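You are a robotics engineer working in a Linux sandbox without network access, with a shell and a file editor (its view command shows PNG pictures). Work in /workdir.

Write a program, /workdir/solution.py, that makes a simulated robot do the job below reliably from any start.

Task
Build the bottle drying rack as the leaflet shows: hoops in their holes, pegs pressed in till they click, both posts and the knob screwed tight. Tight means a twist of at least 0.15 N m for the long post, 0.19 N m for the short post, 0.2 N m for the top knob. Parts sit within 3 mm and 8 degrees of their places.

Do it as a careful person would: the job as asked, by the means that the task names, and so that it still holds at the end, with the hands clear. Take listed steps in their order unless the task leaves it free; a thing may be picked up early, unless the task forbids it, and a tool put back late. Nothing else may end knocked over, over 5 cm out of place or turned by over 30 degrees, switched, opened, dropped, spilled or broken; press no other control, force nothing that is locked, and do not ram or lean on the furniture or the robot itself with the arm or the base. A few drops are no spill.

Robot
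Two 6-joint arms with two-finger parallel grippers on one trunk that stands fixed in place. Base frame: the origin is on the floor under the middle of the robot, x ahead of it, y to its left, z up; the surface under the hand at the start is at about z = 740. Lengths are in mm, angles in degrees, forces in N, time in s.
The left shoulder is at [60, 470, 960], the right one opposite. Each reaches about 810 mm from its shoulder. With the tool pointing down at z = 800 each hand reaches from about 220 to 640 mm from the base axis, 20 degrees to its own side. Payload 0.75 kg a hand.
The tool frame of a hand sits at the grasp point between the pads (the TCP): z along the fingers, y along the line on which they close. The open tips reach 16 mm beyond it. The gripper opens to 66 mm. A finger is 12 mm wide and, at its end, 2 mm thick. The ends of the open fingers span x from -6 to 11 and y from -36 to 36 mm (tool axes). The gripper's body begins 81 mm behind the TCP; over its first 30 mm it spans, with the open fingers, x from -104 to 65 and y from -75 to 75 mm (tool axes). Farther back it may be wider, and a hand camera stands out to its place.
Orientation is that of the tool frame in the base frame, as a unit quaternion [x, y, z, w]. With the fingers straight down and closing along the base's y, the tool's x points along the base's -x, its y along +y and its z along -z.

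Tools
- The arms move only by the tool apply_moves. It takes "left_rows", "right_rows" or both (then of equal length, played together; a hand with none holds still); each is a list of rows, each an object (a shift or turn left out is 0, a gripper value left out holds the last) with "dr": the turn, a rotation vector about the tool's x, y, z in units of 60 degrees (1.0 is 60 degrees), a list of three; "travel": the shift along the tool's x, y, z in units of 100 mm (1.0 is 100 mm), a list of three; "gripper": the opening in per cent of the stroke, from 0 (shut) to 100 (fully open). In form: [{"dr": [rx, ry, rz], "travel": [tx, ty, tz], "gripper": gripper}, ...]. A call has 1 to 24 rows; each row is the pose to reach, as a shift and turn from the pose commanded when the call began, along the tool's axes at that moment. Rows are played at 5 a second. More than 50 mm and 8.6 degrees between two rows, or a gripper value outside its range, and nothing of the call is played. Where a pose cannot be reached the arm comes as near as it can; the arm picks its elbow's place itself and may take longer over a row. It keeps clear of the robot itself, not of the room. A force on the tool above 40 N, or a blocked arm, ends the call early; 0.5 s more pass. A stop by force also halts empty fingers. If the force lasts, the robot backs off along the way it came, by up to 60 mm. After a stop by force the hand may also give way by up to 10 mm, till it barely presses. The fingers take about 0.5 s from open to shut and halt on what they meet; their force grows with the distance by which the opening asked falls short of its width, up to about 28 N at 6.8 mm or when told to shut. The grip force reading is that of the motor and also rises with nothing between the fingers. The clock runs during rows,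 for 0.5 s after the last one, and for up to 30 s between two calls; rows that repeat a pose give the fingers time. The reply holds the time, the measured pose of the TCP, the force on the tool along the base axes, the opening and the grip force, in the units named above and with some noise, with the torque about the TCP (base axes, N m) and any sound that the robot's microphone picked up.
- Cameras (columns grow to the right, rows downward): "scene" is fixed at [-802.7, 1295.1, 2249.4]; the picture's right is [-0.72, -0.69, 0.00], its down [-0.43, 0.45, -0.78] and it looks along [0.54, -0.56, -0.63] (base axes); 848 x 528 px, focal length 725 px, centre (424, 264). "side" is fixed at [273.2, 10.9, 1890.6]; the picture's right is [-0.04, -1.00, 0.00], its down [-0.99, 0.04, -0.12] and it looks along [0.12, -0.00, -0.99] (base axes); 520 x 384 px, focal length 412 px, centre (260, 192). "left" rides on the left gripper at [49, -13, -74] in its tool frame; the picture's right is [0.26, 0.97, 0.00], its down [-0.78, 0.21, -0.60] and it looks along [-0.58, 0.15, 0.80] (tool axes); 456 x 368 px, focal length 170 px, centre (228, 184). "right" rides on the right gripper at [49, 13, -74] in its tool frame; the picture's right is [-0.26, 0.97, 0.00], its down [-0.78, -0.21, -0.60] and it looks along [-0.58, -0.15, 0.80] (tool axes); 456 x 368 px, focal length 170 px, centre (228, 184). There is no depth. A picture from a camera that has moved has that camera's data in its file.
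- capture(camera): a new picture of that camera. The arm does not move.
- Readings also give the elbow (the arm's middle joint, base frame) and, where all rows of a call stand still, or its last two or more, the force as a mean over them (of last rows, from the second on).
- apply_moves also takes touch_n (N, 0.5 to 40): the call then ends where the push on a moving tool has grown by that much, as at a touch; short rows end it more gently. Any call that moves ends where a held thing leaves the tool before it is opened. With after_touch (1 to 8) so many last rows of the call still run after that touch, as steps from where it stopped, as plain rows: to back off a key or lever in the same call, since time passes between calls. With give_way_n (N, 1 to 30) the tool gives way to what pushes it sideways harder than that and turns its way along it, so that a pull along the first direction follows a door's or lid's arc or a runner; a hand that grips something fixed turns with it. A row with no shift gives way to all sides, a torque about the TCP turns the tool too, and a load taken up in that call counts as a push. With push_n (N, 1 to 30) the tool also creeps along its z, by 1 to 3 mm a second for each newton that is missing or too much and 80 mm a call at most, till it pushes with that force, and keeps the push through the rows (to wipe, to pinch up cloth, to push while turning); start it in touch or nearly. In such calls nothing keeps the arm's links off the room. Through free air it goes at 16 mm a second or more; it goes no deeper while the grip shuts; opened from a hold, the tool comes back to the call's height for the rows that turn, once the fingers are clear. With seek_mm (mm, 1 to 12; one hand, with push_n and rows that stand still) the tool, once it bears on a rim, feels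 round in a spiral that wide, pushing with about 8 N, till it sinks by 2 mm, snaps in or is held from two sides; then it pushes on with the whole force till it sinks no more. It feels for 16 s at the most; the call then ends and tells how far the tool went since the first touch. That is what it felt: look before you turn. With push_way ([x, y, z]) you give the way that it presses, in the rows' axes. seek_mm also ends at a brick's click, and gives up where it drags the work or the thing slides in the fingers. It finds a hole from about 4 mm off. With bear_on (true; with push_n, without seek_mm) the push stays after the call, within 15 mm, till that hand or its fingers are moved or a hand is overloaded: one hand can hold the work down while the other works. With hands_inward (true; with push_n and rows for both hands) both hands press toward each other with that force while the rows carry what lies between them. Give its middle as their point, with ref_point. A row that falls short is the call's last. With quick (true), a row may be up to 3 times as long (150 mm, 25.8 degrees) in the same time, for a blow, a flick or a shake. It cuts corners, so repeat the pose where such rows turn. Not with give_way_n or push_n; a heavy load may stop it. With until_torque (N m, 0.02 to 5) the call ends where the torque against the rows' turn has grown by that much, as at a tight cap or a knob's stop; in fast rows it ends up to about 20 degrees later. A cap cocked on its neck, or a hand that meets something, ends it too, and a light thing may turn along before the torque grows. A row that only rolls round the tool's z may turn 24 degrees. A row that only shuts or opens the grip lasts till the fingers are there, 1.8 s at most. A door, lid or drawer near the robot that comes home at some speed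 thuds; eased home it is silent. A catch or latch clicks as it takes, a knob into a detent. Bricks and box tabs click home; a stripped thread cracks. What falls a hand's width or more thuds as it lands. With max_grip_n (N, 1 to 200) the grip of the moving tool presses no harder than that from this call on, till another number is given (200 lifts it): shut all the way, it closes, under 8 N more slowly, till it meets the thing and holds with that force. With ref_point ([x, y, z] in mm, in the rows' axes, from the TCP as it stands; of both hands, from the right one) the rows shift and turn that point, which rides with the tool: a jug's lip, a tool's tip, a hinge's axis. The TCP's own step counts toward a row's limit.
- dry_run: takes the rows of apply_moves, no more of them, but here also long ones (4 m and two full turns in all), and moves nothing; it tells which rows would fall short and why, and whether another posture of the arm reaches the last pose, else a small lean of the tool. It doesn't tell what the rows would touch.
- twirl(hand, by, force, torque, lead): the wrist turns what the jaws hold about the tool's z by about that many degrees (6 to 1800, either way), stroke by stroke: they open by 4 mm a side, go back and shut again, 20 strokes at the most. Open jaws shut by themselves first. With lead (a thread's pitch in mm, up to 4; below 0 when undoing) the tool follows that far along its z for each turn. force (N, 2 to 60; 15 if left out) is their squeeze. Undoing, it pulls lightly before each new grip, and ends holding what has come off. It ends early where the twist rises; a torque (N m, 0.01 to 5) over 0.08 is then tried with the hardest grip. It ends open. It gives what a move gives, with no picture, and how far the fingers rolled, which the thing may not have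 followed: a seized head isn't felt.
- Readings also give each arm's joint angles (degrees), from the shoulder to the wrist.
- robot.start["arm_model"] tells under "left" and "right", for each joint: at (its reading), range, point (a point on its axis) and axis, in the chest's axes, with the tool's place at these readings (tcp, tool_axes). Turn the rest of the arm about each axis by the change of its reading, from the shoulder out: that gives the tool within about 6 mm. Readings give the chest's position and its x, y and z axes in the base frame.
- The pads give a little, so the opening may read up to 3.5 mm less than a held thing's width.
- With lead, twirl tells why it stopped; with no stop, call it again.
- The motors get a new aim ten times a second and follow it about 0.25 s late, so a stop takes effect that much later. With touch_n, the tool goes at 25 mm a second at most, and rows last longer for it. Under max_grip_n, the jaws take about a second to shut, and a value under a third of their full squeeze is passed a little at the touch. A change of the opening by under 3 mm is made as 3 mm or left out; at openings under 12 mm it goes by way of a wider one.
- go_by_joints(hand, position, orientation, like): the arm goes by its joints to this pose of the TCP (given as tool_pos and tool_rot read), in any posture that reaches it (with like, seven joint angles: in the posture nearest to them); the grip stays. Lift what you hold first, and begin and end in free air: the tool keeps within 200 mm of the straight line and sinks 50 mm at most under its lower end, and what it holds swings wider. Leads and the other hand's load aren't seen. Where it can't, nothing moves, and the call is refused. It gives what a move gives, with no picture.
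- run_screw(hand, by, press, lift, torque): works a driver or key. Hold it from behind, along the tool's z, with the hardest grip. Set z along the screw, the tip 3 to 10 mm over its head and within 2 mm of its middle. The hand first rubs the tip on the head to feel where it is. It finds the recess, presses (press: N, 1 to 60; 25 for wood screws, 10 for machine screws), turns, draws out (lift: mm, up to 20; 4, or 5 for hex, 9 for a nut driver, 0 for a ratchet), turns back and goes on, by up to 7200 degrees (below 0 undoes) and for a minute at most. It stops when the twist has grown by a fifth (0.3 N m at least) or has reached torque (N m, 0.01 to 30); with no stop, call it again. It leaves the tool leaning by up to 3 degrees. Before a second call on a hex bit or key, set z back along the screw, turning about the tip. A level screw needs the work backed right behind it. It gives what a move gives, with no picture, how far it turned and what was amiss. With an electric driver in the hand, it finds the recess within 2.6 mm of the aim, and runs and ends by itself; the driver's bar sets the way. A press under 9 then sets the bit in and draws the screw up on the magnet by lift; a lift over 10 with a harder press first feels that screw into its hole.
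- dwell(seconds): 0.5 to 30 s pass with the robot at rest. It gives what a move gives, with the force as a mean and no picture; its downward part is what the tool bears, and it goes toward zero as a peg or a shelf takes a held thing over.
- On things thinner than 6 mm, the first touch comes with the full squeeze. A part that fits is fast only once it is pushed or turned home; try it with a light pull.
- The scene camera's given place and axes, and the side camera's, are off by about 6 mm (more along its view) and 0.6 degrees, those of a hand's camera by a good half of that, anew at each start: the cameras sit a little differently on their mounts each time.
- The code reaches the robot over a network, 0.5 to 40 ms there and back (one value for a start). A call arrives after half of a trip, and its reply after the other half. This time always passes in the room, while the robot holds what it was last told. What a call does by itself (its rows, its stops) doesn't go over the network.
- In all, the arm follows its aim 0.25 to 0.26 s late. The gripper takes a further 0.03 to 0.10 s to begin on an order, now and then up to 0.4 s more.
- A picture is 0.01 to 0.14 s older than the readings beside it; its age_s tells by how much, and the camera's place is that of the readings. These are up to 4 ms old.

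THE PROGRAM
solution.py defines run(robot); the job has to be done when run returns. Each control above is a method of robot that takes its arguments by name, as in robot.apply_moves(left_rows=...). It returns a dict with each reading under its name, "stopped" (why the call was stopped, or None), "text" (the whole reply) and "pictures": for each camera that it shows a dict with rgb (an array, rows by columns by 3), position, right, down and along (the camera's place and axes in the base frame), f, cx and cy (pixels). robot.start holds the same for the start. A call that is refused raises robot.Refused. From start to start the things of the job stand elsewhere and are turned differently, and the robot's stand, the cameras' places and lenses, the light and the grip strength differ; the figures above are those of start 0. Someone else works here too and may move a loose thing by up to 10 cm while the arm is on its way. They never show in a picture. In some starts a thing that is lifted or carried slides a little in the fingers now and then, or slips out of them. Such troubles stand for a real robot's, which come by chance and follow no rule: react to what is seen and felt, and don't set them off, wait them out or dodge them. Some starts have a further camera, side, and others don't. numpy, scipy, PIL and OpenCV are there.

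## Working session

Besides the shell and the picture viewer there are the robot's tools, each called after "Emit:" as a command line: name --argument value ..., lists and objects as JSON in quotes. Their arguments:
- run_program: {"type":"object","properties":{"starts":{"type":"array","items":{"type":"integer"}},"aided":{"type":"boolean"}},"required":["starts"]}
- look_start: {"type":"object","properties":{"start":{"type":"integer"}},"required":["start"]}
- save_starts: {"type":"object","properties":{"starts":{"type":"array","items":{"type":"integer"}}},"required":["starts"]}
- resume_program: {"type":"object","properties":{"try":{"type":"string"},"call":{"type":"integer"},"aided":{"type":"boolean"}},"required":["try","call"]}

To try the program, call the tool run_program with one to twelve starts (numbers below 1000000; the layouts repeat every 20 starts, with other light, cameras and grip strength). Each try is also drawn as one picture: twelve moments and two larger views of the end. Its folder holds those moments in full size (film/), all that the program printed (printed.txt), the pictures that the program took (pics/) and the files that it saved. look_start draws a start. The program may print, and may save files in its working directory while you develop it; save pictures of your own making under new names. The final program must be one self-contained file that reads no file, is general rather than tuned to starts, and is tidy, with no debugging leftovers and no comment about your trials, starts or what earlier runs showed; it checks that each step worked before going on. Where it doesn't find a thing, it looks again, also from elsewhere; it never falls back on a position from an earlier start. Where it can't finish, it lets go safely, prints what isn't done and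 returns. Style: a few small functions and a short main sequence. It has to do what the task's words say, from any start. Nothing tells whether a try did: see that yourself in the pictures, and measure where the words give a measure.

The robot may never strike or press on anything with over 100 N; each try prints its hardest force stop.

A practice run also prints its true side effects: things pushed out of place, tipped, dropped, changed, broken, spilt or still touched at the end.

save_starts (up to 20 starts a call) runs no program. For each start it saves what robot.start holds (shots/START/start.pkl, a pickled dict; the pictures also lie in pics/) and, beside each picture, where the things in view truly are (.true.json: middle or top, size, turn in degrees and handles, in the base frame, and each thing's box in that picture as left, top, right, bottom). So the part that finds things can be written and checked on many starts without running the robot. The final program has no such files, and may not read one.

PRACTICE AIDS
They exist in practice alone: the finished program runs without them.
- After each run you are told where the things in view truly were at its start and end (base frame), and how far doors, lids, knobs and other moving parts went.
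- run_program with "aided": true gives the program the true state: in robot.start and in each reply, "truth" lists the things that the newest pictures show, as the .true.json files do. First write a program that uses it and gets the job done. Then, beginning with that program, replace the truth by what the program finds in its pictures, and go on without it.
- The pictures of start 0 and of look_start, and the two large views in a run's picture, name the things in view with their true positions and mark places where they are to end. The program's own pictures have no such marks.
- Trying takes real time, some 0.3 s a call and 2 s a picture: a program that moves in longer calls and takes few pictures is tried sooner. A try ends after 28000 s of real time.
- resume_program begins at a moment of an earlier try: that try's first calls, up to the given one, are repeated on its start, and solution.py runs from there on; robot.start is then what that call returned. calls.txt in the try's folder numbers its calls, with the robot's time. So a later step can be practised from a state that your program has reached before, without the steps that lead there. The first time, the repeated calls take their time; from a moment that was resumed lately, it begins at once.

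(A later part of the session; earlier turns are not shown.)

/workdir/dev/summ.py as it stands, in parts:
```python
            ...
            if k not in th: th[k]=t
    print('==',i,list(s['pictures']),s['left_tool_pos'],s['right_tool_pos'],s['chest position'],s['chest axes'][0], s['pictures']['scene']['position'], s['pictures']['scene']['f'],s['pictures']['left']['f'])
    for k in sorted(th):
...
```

View /workdir/view/a.png

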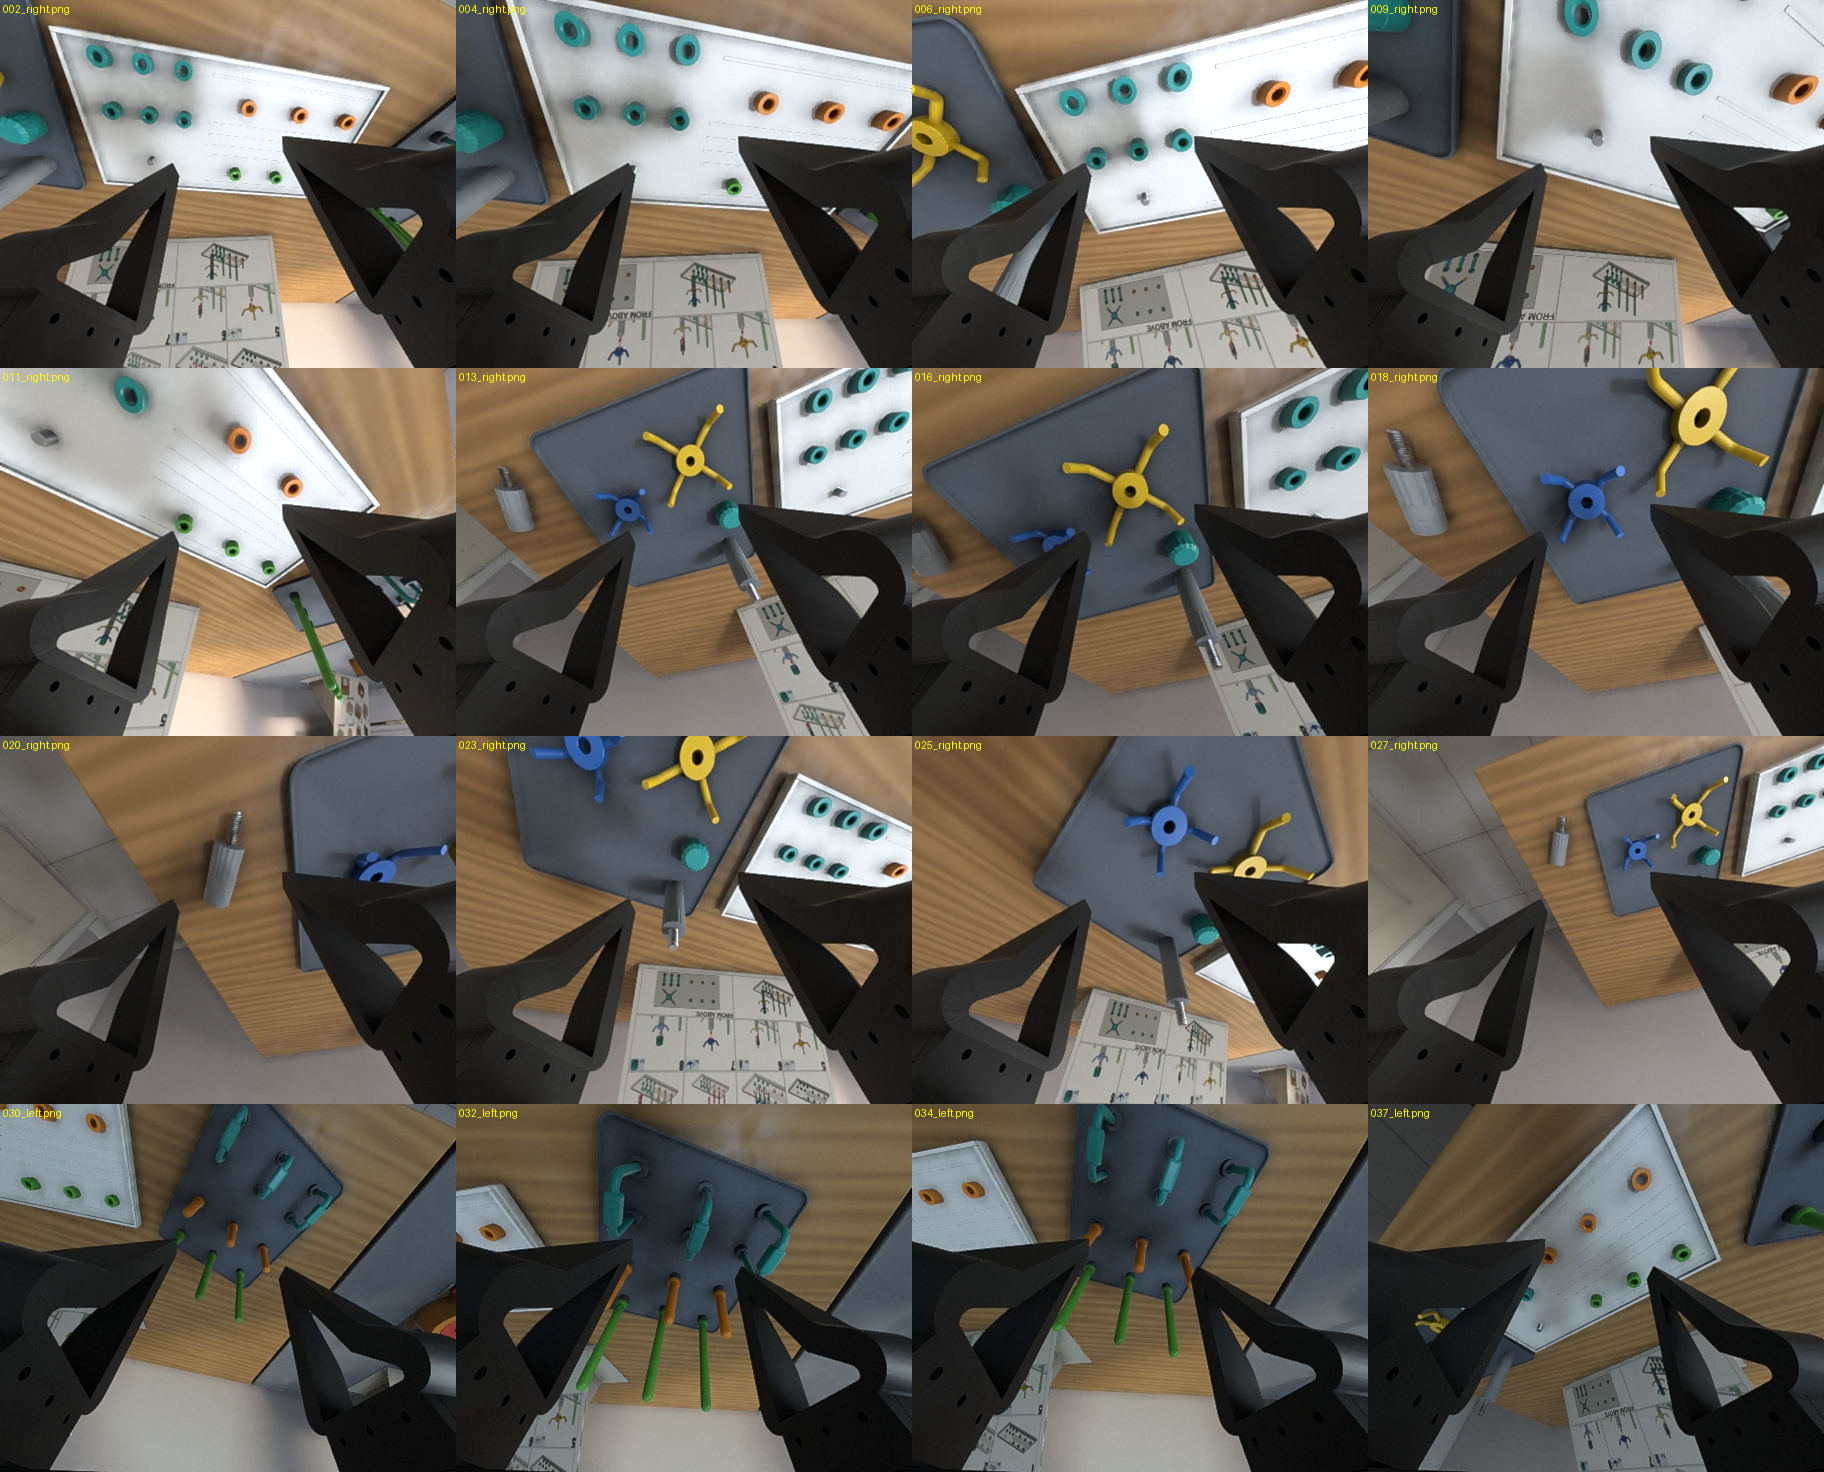

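```bash
cd /workdir; python3 -c "
from PIL import Image
P='runs/003_start0/pics/'
L=[('009_right',(120,0,456,180)),('018_right',(0,0,420,225)),('032_left',(130,20,410,320)),('020_right',(170,60,310,200)),('023_right',(170,90,290,230))]
M=Image.new('RGB',(1900,1300))
M.paste(Image.open(P+L[0][0]+'.png').crop(L[0][1]).resize((1008,540),Image.BICUBIC),(0,0))
M.paste(Image.open(P+L[1][0]+'.png').crop(L[1][1]).resize((1050,562),Image.BICUBIC),(0,550))
M.paste(Image.open(P+L[2][0]+'.png').crop(L[2][1]).resize((840,900),Image.BICUBIC),(1060,0))
M.paste(Image.open(P+L[3][0]+'.png').crop(L[3][1]).resize((400,400),Image.BICUBIC),(1060,900))
M.paste(Image.open(P+L[4][0]+'.png').crop(L[4][1]).resize((343,400),Image.BICUBIC),(1480,900))
M.paste(Image.open(P+'006_right.png').crop((170,265,290,335)).resize((312,182),Image.BICUBIC),(0,1115))
M.save('view/a.png')
"
```

```text
(no output)
```

View /workdir/view/a.png

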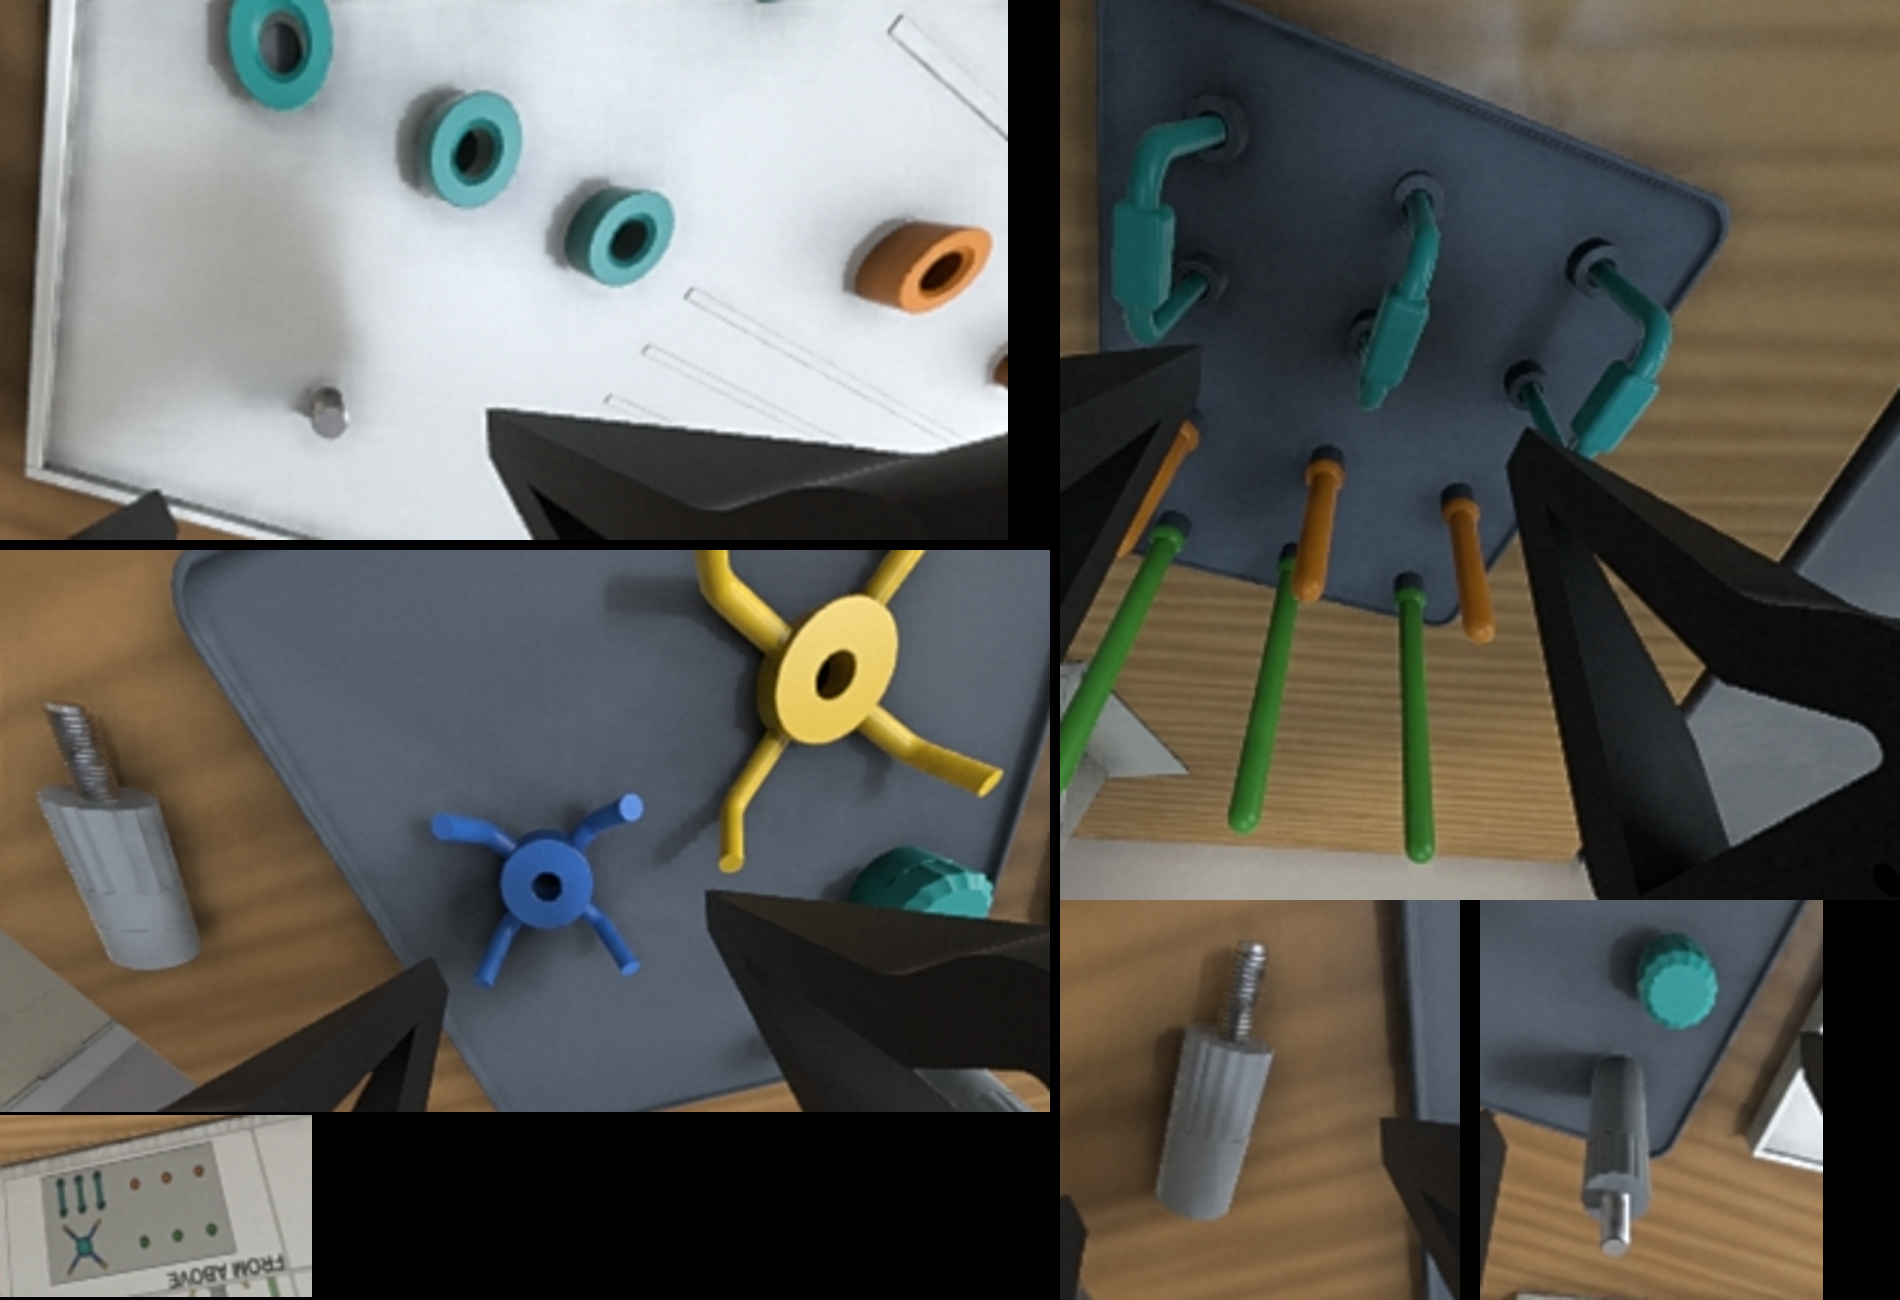

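```bash
cd /workdir; cat > dev/g0.py <<'E'
import numpy as np, cv2, json
c=json.load(open('shots/17/pics/000_scene.json'))
K=np.array([[c['f'],0,c['cx']],[0,c['f'],c['cy']],[0,0,1]])
px=lambda L: np.array(L,float)/2.5+[30,100]
cor=px([(513,375),(1042,596),(838,830),(272,542)])
# base frame: x toward right end (yaw -90 => -y world), y toward +x world
obj=np.array([(180,-90,0),(-180,-90,0),(-180,90,0),(180,90,0)],float)
ok,r,t=cv2.solvePnP(obj,cor,K,None)
R=cv2.Rodrigues(r)[0]; C=-R.T@t.ravel()
print(cv2.projectPoints(obj,r,t,K,None)[0][:,0]-cor, C, c['position'])
for dz in (5,8):
  print(dz)
  for p in px([(541,398), (596,422), (650,445), (478,444), (532,468), (589,494),(728,518), (830,563), (938,609),(606,626), (712,676), (825,731),(441,528)]):
    d=R.T@np.linalg.solve(K,[*p,1]); print(np.round(C+d*(dz-C[2])/d[2],1))
E
python3 dev/g0.py
python3 -c "
from PIL import Image
import numpy as np
M=Image.new('RGB',(1800,1100))
for k,i in enumerate([0,1,2,3,6,7]):
    M.paste(Image.open(f'shots/{i}/pics/000_right.png').crop((100,100,400,368)).resize((600,536),Image.BICUBIC),((k%3)*600,(k//3)*540))
M.save('view/a.png')"
```

```text
[[ 0.14560035 -0.15914577]
 [-0.05963813  0.12466094]
 [ 0.04173071 -0.12491222]
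 [-0.11697301  0.16085109]] [-502.64350929  516.97345408  624.14095375] [876.3, 513.2, 1374.5]
5
[145.1 -76.4   5. ]
[103.3 -75.9   5. ]
[ 63.9 -75.8   5. ]
[144.6 -25.1   5. ]
[104.7 -25.1   5. ]
[ 63.5 -24.7   5. ]
[-11.6 -48.9   5. ]
[-77.9 -48.5   5. ]
[-143.4  -49.1    5. ]
[-12.2  49.    5. ]
[-77.6  48.4   5. ]
[-143.8   48.7    5. ]
[109.6  38.3   5. ]
8
[141.9 -73.6   8. ]
[100.4 -73.    8. ]
[ 61.2 -72.9   8. ]
[141.4 -22.5   8. ]
[101.7 -22.5   8. ]
[ 60.8 -22.1   8. ]
[-14.  -46.2   8. ]
[-79.9 -45.7   8. ]
[-145.1  -46.3    8. ]
[-14.5  51.3   8. ]
[-79.6  50.7   8. ]
[-145.5   51.     8. ]
[106.7  40.6   8. ]
```

View /workdir/view/a.png

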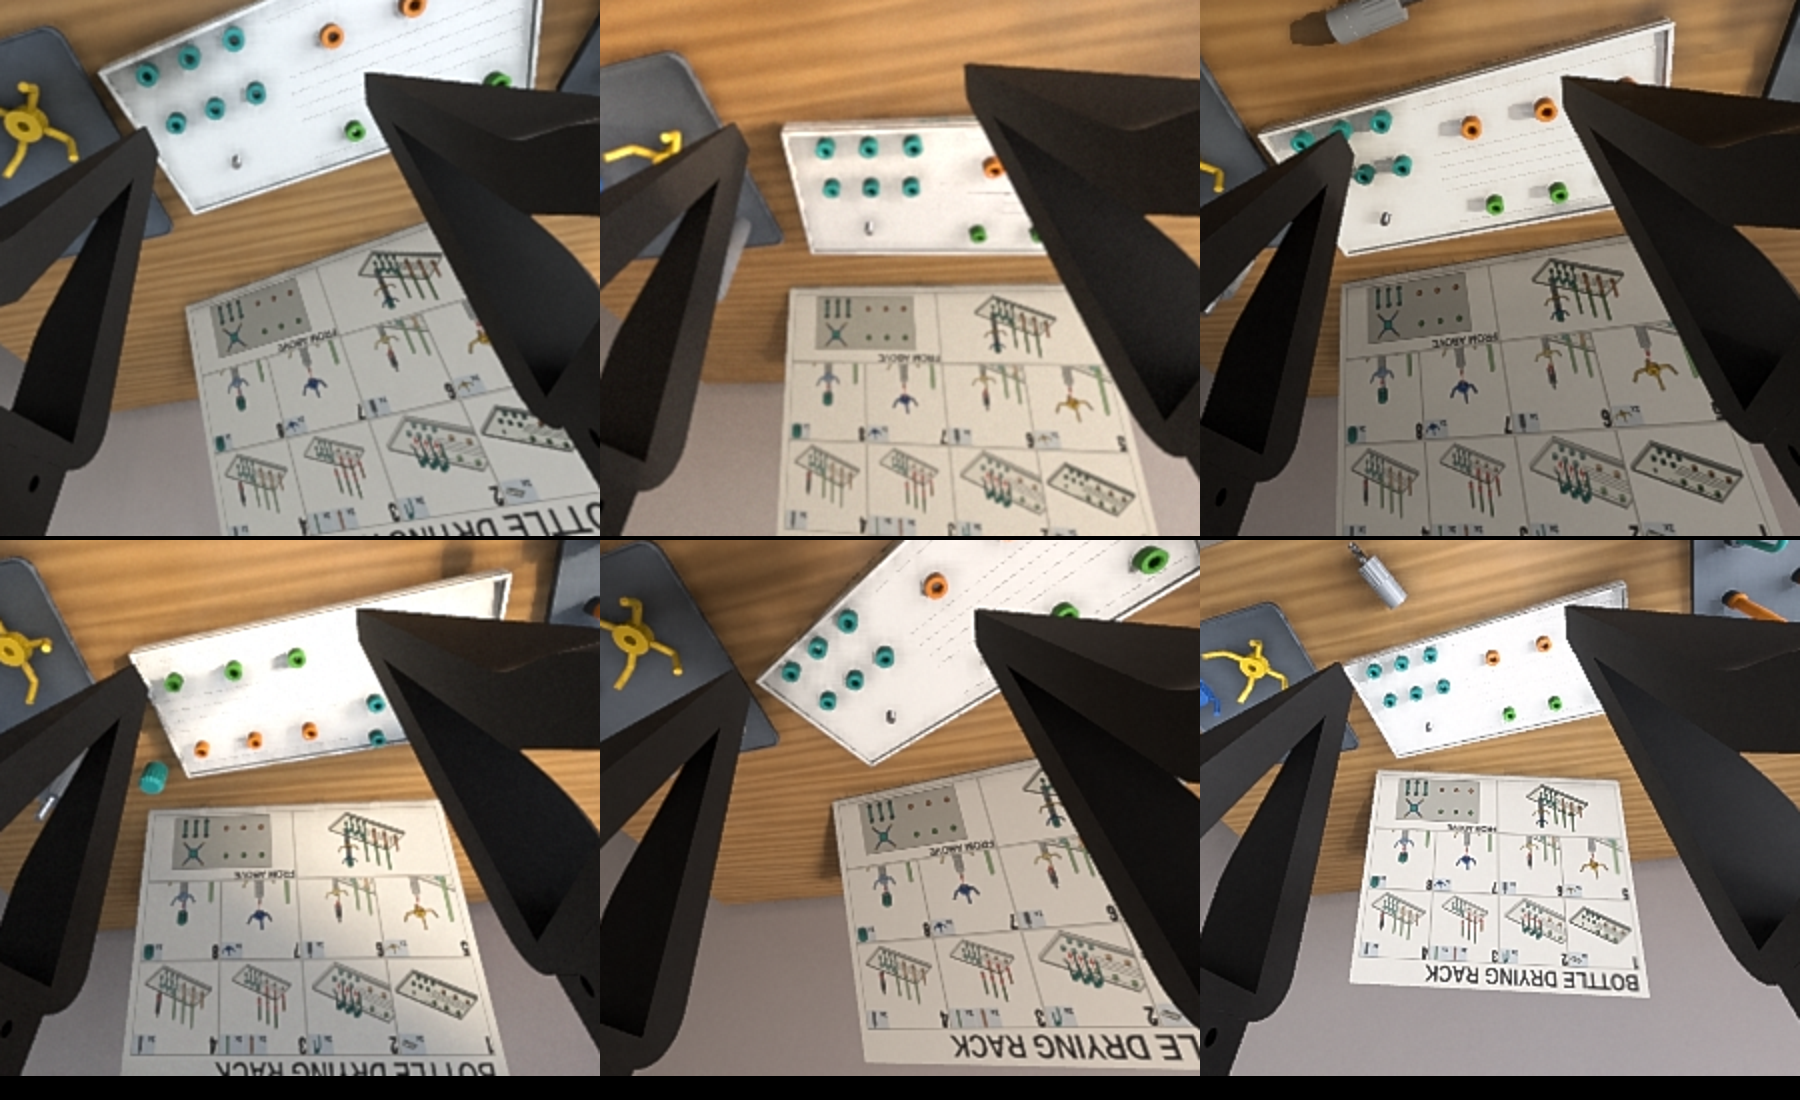

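```bash
cd /workdir; cat > dev/v0.py <<'E'
import numpy as np, cv2, json, pickle
from scipy.spatial.transform import Rotation as Rot
from scipy.optimize import least_squares
def T(p=(0,0,0),R=None):
    M=np.eye(4); M[:3,3]=p
    if R is not None: M[:3,:3]=R
    return M
def rv(w): return Rot.from_rotvec(w,degrees=True).as_matrix()
def planar(x,y,z,yaw): return T((x,y,z),rv([0,0,yaw]))
def ap(M,P): return np.asarray(P,float)@M[:3,:3].T+M[:3,3]
inv=np.linalg.inv
def tw(x): return T(x[:3],rv(x[3:6]))
def untw(M): return np.r_[M[:3,3],Rot.from_matrix(M[:3,:3]).as_rotvec(degrees=True)]
def campose(p):
    R=np.array([p['right'],p['down'],p['along']],float).T
    u,_,vt=np.linalg.svd(R); return T(p['position'],u@vt)
def rod(a,b,r,r2=None,n=32):
    a,b=np.array(a,float),np.array(b,float); d=(b-a)/np.linalg.norm(b-a)
    u=np.cross(d,[1,0,0] if abs(d[0])<.9 else [0,1,0]); u/=np.linalg.norm(u); v=np.cross(d,u)
    t=np.arange(n)*2*np.pi/n; ring=np.outer(np.cos(t),u)+np.outer(np.sin(t),v)
    return np.r_[a+r*ring,b+(r if r2 is None else r2)*ring]
def dome(c,r):
    return np.concatenate([rod(np.add(c,[0,0,r*np.sin(a)]),np.add(c,[0,0,r*np.sin(a+.3)]),r*np.cos(a),r*np.cos(a+.3)) for a in (0,.6,1.2)])
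def box(lo,hi): return np.array([[x,y,z] for x in (lo[0],hi[0]) for y in (lo[1],hi[1]) for z in (lo[2],hi[2])],float)
def proj(p,X): return X[...,:2]/X[...,2:]*p['f']+[p['cx']-OFF,p['cy']-OFF]
OFF=0.5
def members(rgb):
    im=rgb.astype(np.float32); hsv=cv2.cvtColor(im/255,cv2.COLOR_RGB2HSV); h,s,v=hsv[...,0],hsv[...,1],hsv[...,2]
    ramp=lambda x,a,b: np.clip((x-a)/(b-a),0,1)
    def hue(lo,hi,s0,s1): return ramp(h,lo-6,lo+6)*ramp(h,hi+6,hi-6)*ramp(s,s0,s1)*ramp(v,.08,.16)
    return dict(teal=hue(150,198,.2,.45),green=hue(70,140,.2,.5),orange=hue(8,38,.3,.6),yellow=hue(38,62,.35,.65),blue=hue(205,240,.42,.62),
      white=ramp(s,.4,.2)*ramp(v,.25,.4),dark=ramp(v,.35,.15),mat=ramp(im[...,2]-im[...,0],-25,0),any=None)
def samples(p,pieces,step=2.5,mask=None):
    """pieces: (verts in cam frame, colour, layer). -> list (piece, i, j, t)"""
    H,W=p['rgb'].shape[:2]; lab=np.full((H,W),-1,np.int32); hulls={}
    order=sorted(range(len(pieces)),key=lambda k:(pieces[k][2],-np.linalg.norm(pieces[k][0].mean(0))))
    for k in order:
        X=pieces[k][0]; ok=np.flatnonzero(X[:,2]>5)
        if len(ok)<3: continue
        uv=proj(p,X[ok]); h=cv2.convexHull(uv.astype(np.float32),returnPoints=False)[:,0]
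        cv2.fillConvexPoly(lab,np.round(uv[h]*16).astype(np.int32),k,shift=4); hulls[k]=(ok[h],uv[h])
    if mask is not None: lab[mask]=-2
    cols=np.array([q[1] for q in pieces]+['occ','bg']); out=[]
    for k,(idx,uv) in hulls.items():
        if pieces[k][1]=='occ': continue
        e=np.roll(uv,-1,0)-uv; L=np.linalg.norm(e,axis=1)+1e-9; cum=np.r_[0,np.cumsum(L)]
        st=step*(2 if cum[-1]>500 else 1)
        s=np.arange(st/2,cum[-1],st); i=np.searchsorted(cum,s)-1; t=(s-cum[i])/L[i]
        q=uv[i]+e[i]*t[:,None]; n=np.c_[e[i,1],-e[i,0]]/L[i,None]
        a,b=idx[i],np.roll(idx,-1)[i]; za,zb=pieces[k][0][a,2],pieces[k][0][b,2]; t=t*za/(t*za+(1-t)*zb)
        ok=(q[:,0]>4)&(q[:,0]<W-5)&(q[:,1]>4)&(q[:,1]<H-5)
        a,b,t,q,n=a[ok],b[ok],t[ok],q[ok],n[ok]
        at=lambda d: lab[np.round(q[:,1]+d*n[:,1]).astype(int),np.round(q[:,0]+d*n[:,0]).astype(int)]
        li,lo,l3=at(-1),at(1.5),at(3)
        ok=(li==k)&(cols[lo]!=cols[k])&(cols[l3]!=cols[k])&(cols[l3]!='occ')
        ok&=np.array([l<0 or order.index(l)<order.index(k) for l in lo],bool)
        out.append((k,a[ok],b[ok],t[ok],q[ok],n[ok]))
    return out
def edges(im,mem,q,n,reach):
    s=np.arange(-reach-2,reach+2.01,.5); xy=(q[:,None]+s[None,:,None]*n[:,None]).astype(np.float32)
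    P=cv2.remap(im,xy[...,0],xy[...,1],cv2.INTER_LINEAR,borderMode=cv2.BORDER_REPLICATE)
    D=P[:,2:-6]-P[:,6:-2]; s0=s[4:-4]; g=np.linalg.norm(D,axis=2)
    if mem is None: sc=np.minimum(g/60,1)+g/400
    else:
        m=cv2.remap(mem,xy[...,0],xy[...,1],cv2.INTER_LINEAR,borderMode=cv2.BORDER_REPLICATE)
        sc=(m[:,1:-7]-m[:,7:-1])*(.5+.5*np.minimum(g/40,1))+g/1000
    k=np.argmax(sc*(1-.3*(s0/reach)**2),1); r=np.arange(len(q))
    w=k[:,None]+4+np.arange(-4,5); Q=P[r[:,None],w]; d=Q[:,1]-Q[:,7]
    G=np.maximum(np.einsum('nkc,nc->nk',Q[:,:-1]-Q[:,1:],d),0)**2
    off=s0[k]+(G@(np.arange(8)*.5-1.75))/(G.sum(1)+1e-9)
    return off,sc[r,k]>.3
def fingermask(p):
    v=p['rgb'].max(2); d=cv2.morphologyEx((v<62).astype(np.uint8),cv2.MORPH_OPEN,np.ones((3,3)))
    n,l=cv2.connectedComponents(d); ids=set(l[330,5:60])|set(l[330,-60:-5]); ids.discard(0)
    return cv2.dilate(np.isin(l,list(ids)).astype(np.uint8),np.ones((5,5)))>0
def measure(p,pieces,reach):
    if 'mem' not in p: p['mem']=members(p['rgb']); p['im']=p['rgb'].astype(np.float32); p.setdefault('mask',fingermask(p) if p['rgb'].shape[1]==456 else None)
    out=[]
    for k,a,b,t,q,n in samples(p,pieces,mask=p['mask']):
        if len(a)==0: continue
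        off,ok=edges(p['im'],p['mem'][pieces[k][1]],q,n,reach)
        out.append((k,a[ok],b[ok],t[ok],(q+off[:,None]*n)[ok],n[ok]))
    return out
def resid(p,pieces,M):
    return np.concatenate([((proj(p,pieces[k][0][a]*(1-t[:,None])+pieces[k][0][b]*t[:,None])-q)*n).sum(1) for k,a,b,t,q,n in M]+[np.zeros(0)])
def draw(p,pieces,M=None,z=3):
    im=cv2.resize(p['rgb'],None,fx=z,fy=z,interpolation=cv2.INTER_CUBIC)
    for k,a,b,t,q,n in samples(p,pieces,1.5,mask=p.get('mask')):
        for x in q: cv2.circle(im,tuple(np.round(((x+.5)*z-.5)).astype(int)),1 if z>3 else 0,(255,0,255),-1)
    for k,a,b,t,q,n in M or []:
        for x in q: cv2.circle(im,tuple(np.round(((x+.5)*z-.5)).astype(int)),1 if z>3 else 0,(0,0,0),-1)
    return im
def save(im,f='/workdir/view/a.png'): cv2.imwrite(f,im[...,::-1])
def blobs(p,col,amin=12):
    if 'mem' not in p: measure(p,[],3)
    n,l,st,c=cv2.connectedComponentsWithStats((p['mem'][col]>.5).astype(np.uint8))
    return c[1:][st[1:,4]>amin]
def bundle(views,model,d0,free,iters=(6,3,2,2),verbose=True,fit_f=False):
    """views: list of [pic, T_cam_obj]; model(d)->pieces"""
    d=dict(d0)
    tr=lambda M,P:[(ap(M,X),c,l) for X,c,l in P]
    for reach in iters:
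        P=model(d); Ms=[measure(p,tr(M,P),reach) for p,M in views]
        def f(x):
            dd=dict(d); dd.update(zip(free,x[:len(free)])); P=model(dd)
            return np.concatenate([resid(p,tr(M@tw(x[len(free)+6*i:][:6]),P),m) for i,((p,M),m) in enumerate(zip(views,Ms))])
        x=np.r_[[d[k] for k in free],np.zeros(6*len(views))]
        nf=len(free)
        def jac(x):
            r0=f(x); J=np.zeros((len(r0),len(x)))
            for j in range(nf):
                y=x.copy(); y[j]+=1e-3; J[:,j]=(f(y)-r0)/1e-3
            cnt=np.cumsum([0]+[sum(len(e[1]) for e in m) for m in Ms])
            for j in range(6):
                y=x.copy(); y[nf+j::6]+=1e-3; g=(f(y)-r0)/1e-3
                for i in range(len(views)): J[cnt[i]:cnt[i+1],nf+6*i+j]=g[cnt[i]:cnt[i+1]]
            return r0,J
        for it in range(3):
            r,J=jac(x); w=1/(1+(r/(.25*reach))**2)
            x=x-np.linalg.solve(J.T@(J*w[:,None])+1e-2*np.eye(len(x)),J.T@(w*r))
        d.update(zip(free,x[:nf]))
        for i,v in enumerate(views): v[1]=v[1]@tw(x[nf+6*i:][:6])
        r=f(x)
        if verbose: print(reach,len(r),'med',np.round(np.median(abs(r)),3),{k:round(float(d[k]),2) for k in free})
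    return d,Ms
def load(run):
    L=pickle.load(open(f'/workdir/runs/{run}/log.pkl','rb')); out=[]; last=None
    for name,k,r in L:
        if 'left_tool_pos' in r: last=r
        if name=='capture': p=r['pictures'][k['camera']]; p['cam']=k['camera']; p['state']=last; p['truth']=r.get('truth'); out.append(p)
    return out
E
cat > dev/g1.py <<'E'
import sys; sys.path.insert(0,'/workdir/dev')
from v0 import *
D=dict(h0=62,h1=102,h2=142,hy0=-74,hy1=-24,p0=-15,p1=-80,p2=-145,oy=-48,gy=50,sx=107,sy=40,rim=20,floor=14,top=27,htop=26,r=9,hr=9,stop=31,sr=4,L=180,W=90)
def socks(d):
    return dict(teal=[(d[f'h{i}'],d[f'hy{j}']) for i in range(3) for j in range(2)],orange=[(d[f'p{i}'],d['oy']) for i in range(3)],green=[(d[f'p{i}'],d['gy']) for i in range(3)])
def model(d):
    P=[(box((-d['L'],-d['W'],0),(d['L'],d['W'],d['rim'])),'white',0)]
    for c,L in socks(d).items():
        for x,y in L: P.append((rod((x,y,d['floor']),(x,y,d['htop' if c=='teal' else 'top']),d['hr' if c=='teal' else 'r']),c,1))
    P.append((rod((d['sx'],d['sy'],d['floor']),(d['sx'],d['sy'],d['stop']),d['sr']),'any',1))
    return P
def init(p,M,d=D):
    S=socks(d); pts=[(c,np.array([x,y,22.])) for c in S for x,y in S[c]]; B={c:blobs(p,c) for c in S}
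    x=np.zeros(6); X=np.array([q for c,q in pts])
    U=proj(p,ap(M,X)); best=None
    for (c,_),u in zip(pts,U):
        for b in B[c]:
            s=b-u
            if np.linalg.norm(s)>40: continue
            sc=sum(np.exp(-np.min(((B[c2]-u2-s)**2).sum(1))/100) for (c2,_),u2 in zip(pts,U) if len(B[c2]))
            if best is None or sc>best[0]: best=(sc,s)
    s=best[1]
    for th in (14,8,5):
        U=proj(p,ap(tw(x)@M,X))+s; s=0; pr=[]
        for i,((c,_),u) in enumerate(zip(pts,U)):
            if len(B[c]):
                e=np.linalg.norm(B[c]-u,axis=1)
                if e.min()<th: pr.append((i,B[c][e.argmin()]))
        x=least_squares(lambda x:np.r_[(proj(p,ap(tw(x)@M,X[[i for i,_ in pr]]))-[b for _,b in pr]).ravel(),x/[10,10,10,3,3,3]],x).x
    return tw(x)@M
if __name__=='__main__':
    pics=load('003_start0'); W=planar(428,7,740,-84)
    sel=[pics[i] for i in (0,1,2,3,4,15,16,17)]
    views=[[p,init(p,inv(campose(p))@W)] for p in sel]
    for i in (17,5,9,2):
        p=pickle.load(open(f'shots/{i}/start.pkl','rb'))['pictures']['scene']; t=json.load(open(f'shots/{i}/pics/000_scene.true.json'))['things'][0]
        views.append([p,init(p,inv(campose(p))@planar(*t['centre'][:2],740,t['yaw']))])
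    bundle(views,model,D,[],(6,4))
    d,Ms=bundle(views,model,D,[k for k in D if k not in('L','W')],(4,3,2,2))
    for p,M in views[:8]:
        Ct=W@inv(M); Cr=campose(p); print(p['cam'],np.round(Ct[:3,3]-Cr[:3,3],1),np.round(untw(Ct@inv(Cr))[3:],2),p['state'][p['cam']+'_joint angles'])
    P=model(d)
    save(np.vstack([np.hstack([draw(views[i][0],[(ap(views[i][1],X),c,l) for X,c,l in P],z=2)[:500] for i in r]) for r in ((0,3),(4,6))]))
E
python3 dev/g1.py
```

```text
6 4015 med 0.792 {}
4 4013 med 0.423 {}
4 4026 med 0.988 {'h0': 60.85, 'h1': 100.98, 'h2': 141.02, 'hy0': -72.67, 'hy1': -22.44, 'p0': -14.64, 'p1': -79.87, 'p2': -145.6, 'oy': -45.7, 'gy': 50.12, 'sx': 106.05, 'sy': 40.32, 'rim': 17.4, 'floor': 13.04, 'top': 25.52, 'htop': 25.58, 'r': 8.7, 'hr': 8.77, 'stop': 26.16, 'sr': 4.13}
3 3930 med 0.219 {'h0': 60.67, 'h1': 100.77, 'h2': 140.86, 'hy0': -72.62, 'hy1': -22.39, 'p0': -14.72, 'p1': -79.93, 'p2': -145.67, 'oy': -45.62, 'gy': 50.13, 'sx': 105.88, 'sy': 40.28, 'rim': 17.66, 'floor': 13.41, 'top': 25.87, 'htop': 26.0, 'r': 8.75, 'hr': 8.78, 'stop': 26.33, 'sr': 4.45}
2 3935 med 0.176 {'h0': 60.65, 'h1': 100.72, 'h2': 140.82, 'hy0': -72.61, 'hy1': -22.39, 'p0': -14.73, 'p1': -79.98, 'p2': -145.66, 'oy': -45.6, 'gy': 50.17, 'sx': 105.85, 'sy': 40.21, 'rim': 17.87, 'floor': 13.63, 'top': 26.07, 'htop': 26.22, 'r': 8.78, 'hr': 8.8, 'stop': 26.34, 'sr': 4.62}
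2 3923 med 0.157 {'h0': 60.62, 'h1': 100.68, 'h2': 140.8, 'hy0': -72.59, 'hy1': -22.37, 'p0': -14.74, 'p1': -80.0, 'p2': -145.67, 'oy': -45.59, 'gy': 50.17, 'sx': 105.79, 'sy': 40.21, 'rim': 17.95, 'floor': 13.72, 'top': 26.15, 'htop': 26.31, 'r': 8.79, 'hr': 8.8, 'stop': 26.41, 'sr': 4.66}
right [-5.8 -0.4  0.3] [ 3.76  0.14 -0.66] [53.2, 48.0, 0.0, 44.8, 0.2, 87.2, 23.3]
right [-4.5  0.3  0.1] [ 3.71 -0.07 -1.12] [48.7, 46.9, 0.0, 57.3, 0.1, 76.6, 18.9]
right [-4.3  0.9  0.2] [ 3.71 -0.53 -1.46] [47.4, 37.9, 0.0, 77.4, -0.2, 64.5, 36.5]
right [-4.2 -1.2 -1.1] [ 3.81 -0.69 -1.22] [41.1, 50.2, 0.0, 56.7, 0.4, 72.4, -3.3]
right [-0.3  5.1 13.4] [ 6.22 -1.46 -0.4 ] [54.1, 70.1, 0.0, 14.4, -0.3, 95.4, -3.5]
left [-7.8 -3.2 -0.2] [-3.49  0.55  2.16] [48.8, 32.4, 0.0, 78.0, -0.4, 70.2, -0.8]
left [-7.1 -2.7 -0.1] [-3.54  0.56  2.09] [50.2, 44.0, 0.0, 66.2, -0.2, 69.8, -0.3]
left [-5.9 -3.5  1.3] [-3.63  0.07  2.4 ] [44.9, 39.9, 0.0, 76.4, -0.1, 64.6, 24.5]
```

View /workdir/view/a.png

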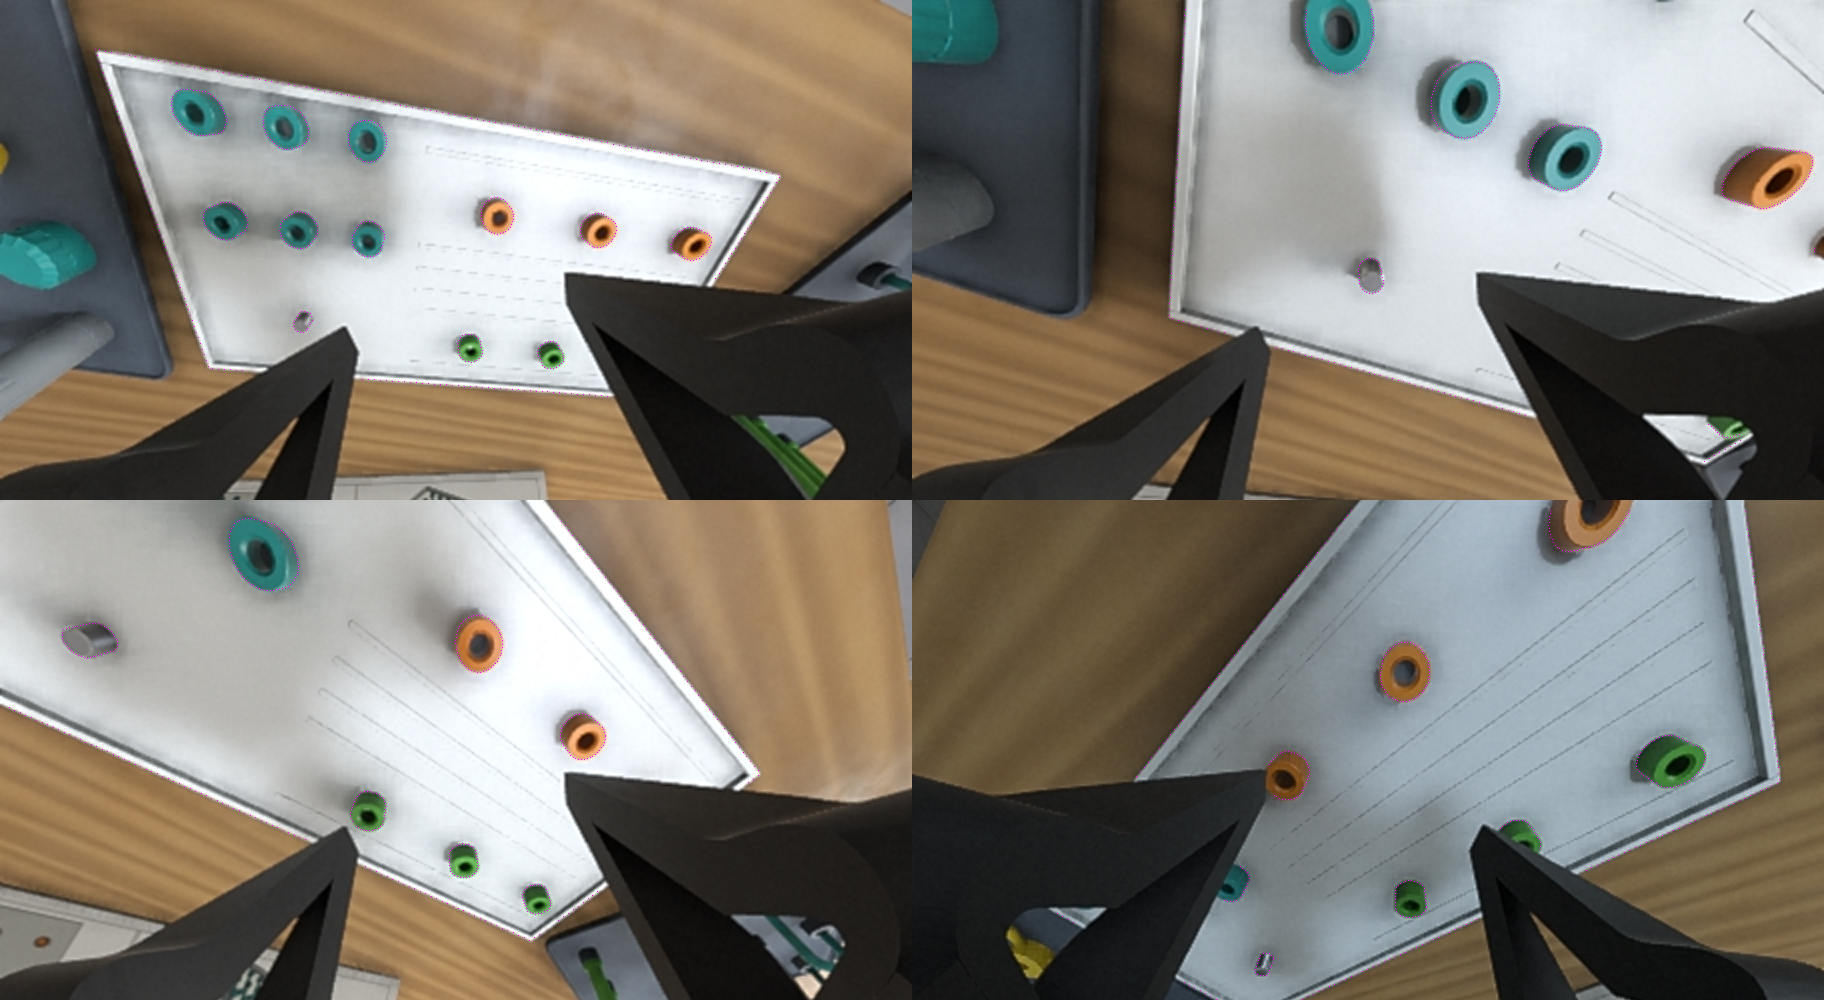

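```bash
cd /workdir; cat > dev/head0.py <<'E'
import numpy as np, pickle, time, os
from scipy.spatial.transform import Rotation as Rot
def T(p=(0,0,0),R=None):
    M=np.eye(4); M[:3,3]=p
    if R is not None: M[:3,:3]=R
    return M
def rv(w): return Rot.from_rotvec(w,degrees=True).as_matrix()
inv=np.linalg.inv
def down(yaw,tilt=0,roll=0): return rv([0,0,yaw])@rv([0,180-tilt,0])@rv([0,0,roll])
LOG=[]
class Rb:
    def __init__(s,robot): s.robot=robot; s.r=robot.start; s.cmd={h:s.pose(h) for h in ('left','right')}; LOG.append(('start',{},robot.start))
    def call(s,name,**k):
        r=getattr(s.robot,name)(**k); r['cmd']={h:c.copy() for h,c in s.cmd.items()}; LOG.append((name,k,r))
        if 'left_tool_pos' in r: s.r=r
        if r.get('stopped'): print('STOP',name,r['stopped'])
        return r
    def pose(s,h): return T(s.r[h+'_tool_pos'],Rot.from_quat(s.r[h+'_tool_rot']).as_matrix())
    def jump(s,h,M):
        s.cmd[h]=M; return s.call('go_by_joints',hand=h,position=list(M[:3,3]),orientation=list(Rot.from_matrix(M[:3,:3]).as_quat()))
    def goto(s,h,M,grip=None,hold=1,step=30,**k):
        D=inv(s.cmd[h])@M; d=D[:3,3]; w=Rot.from_matrix(D[:3,:3]).as_rotvec(degrees=True)
        n=min(int(max(np.linalg.norm(d)/step,np.linalg.norm(w)/8)+1),24-hold)
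        rows=[{'dr':list(w*(i+1)/n/60),'travel':list(d*(i+1)/n/100)} for i in range(n)]
        if grip is not None:
            for r in rows: r['gripper']=grip
        s.cmd[h]=M
        return s.call('apply_moves',**{h+'_rows':rows+rows[-1:]*hold},**k)
    def show(s,h,tag=''):
        r=s.r; print(tag,r['t'],r[h+'_tool_pos'],'F',r[h+'_contact_force'],'T',r[h+'_torque'],'open',r[h+'_opening'],r[h+'_gripper_force'])
    def save(s): pickle.dump(LOG,open('log.pkl','wb'))
E
cat dev/head0.py > solution.py; cat >> solution.py <<'E'
def run(robot):
    b=Rb(robot); rng=np.random.default_rng(1)
    B=[t for t in robot.start['truth'] if t['name']=='rack base'][0]['centre']
    for h,sg in (('right',-1),('left',1)):
        S=np.array([60,470*sg])
        b.jump(h,T((380,sg*60,960),down(-sg*50))); 
        if h=='right': print(b.r['text'])
        for o in (100,75,50,25,0,100):
            b.goto(h,b.cmd[h],grip=o,hold=4); b.call('capture',camera=h)
        for i in range(16):
            while True:
                p=np.array([B[0]+rng.uniform(-70,40),B[1]+rng.uniform(-110,110),rng.uniform(870,950)])
                tilt=rng.choice([0,0,0,rng.uniform(5,35)]); d=p[:2]-S
                if np.hypot(np.linalg.norm(d)-200*np.sin(np.radians(tilt)),p[2]+200*np.cos(np.radians(tilt))-960)<592: break
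            az=np.degrees(np.arctan2(d[1],d[0]))
            b.goto(h,T(p,down(az,tilt,rng.uniform(-90,90) if tilt==0 else rng.uniform(-20,20)))); b.call('capture',camera=h)
        M=T((380,sg*70,880),down(-sg*50)); b.goto(h,M); b.call('capture',camera=h)
        for ax in range(3):
            for d in (2,4,6,8,10,8,6,4,2,0,-2,-4,-2,0):
                v=np.zeros(3); v[ax]=d; b.goto(h,T(v)@M)
                if d in (10,-4): b.call('capture',camera=h)
        b.call('dwell',seconds=3)
        b.goto(h,T((330,sg*330,1000),down(0)))
    b.save()
E
```

```text
(no output)
```

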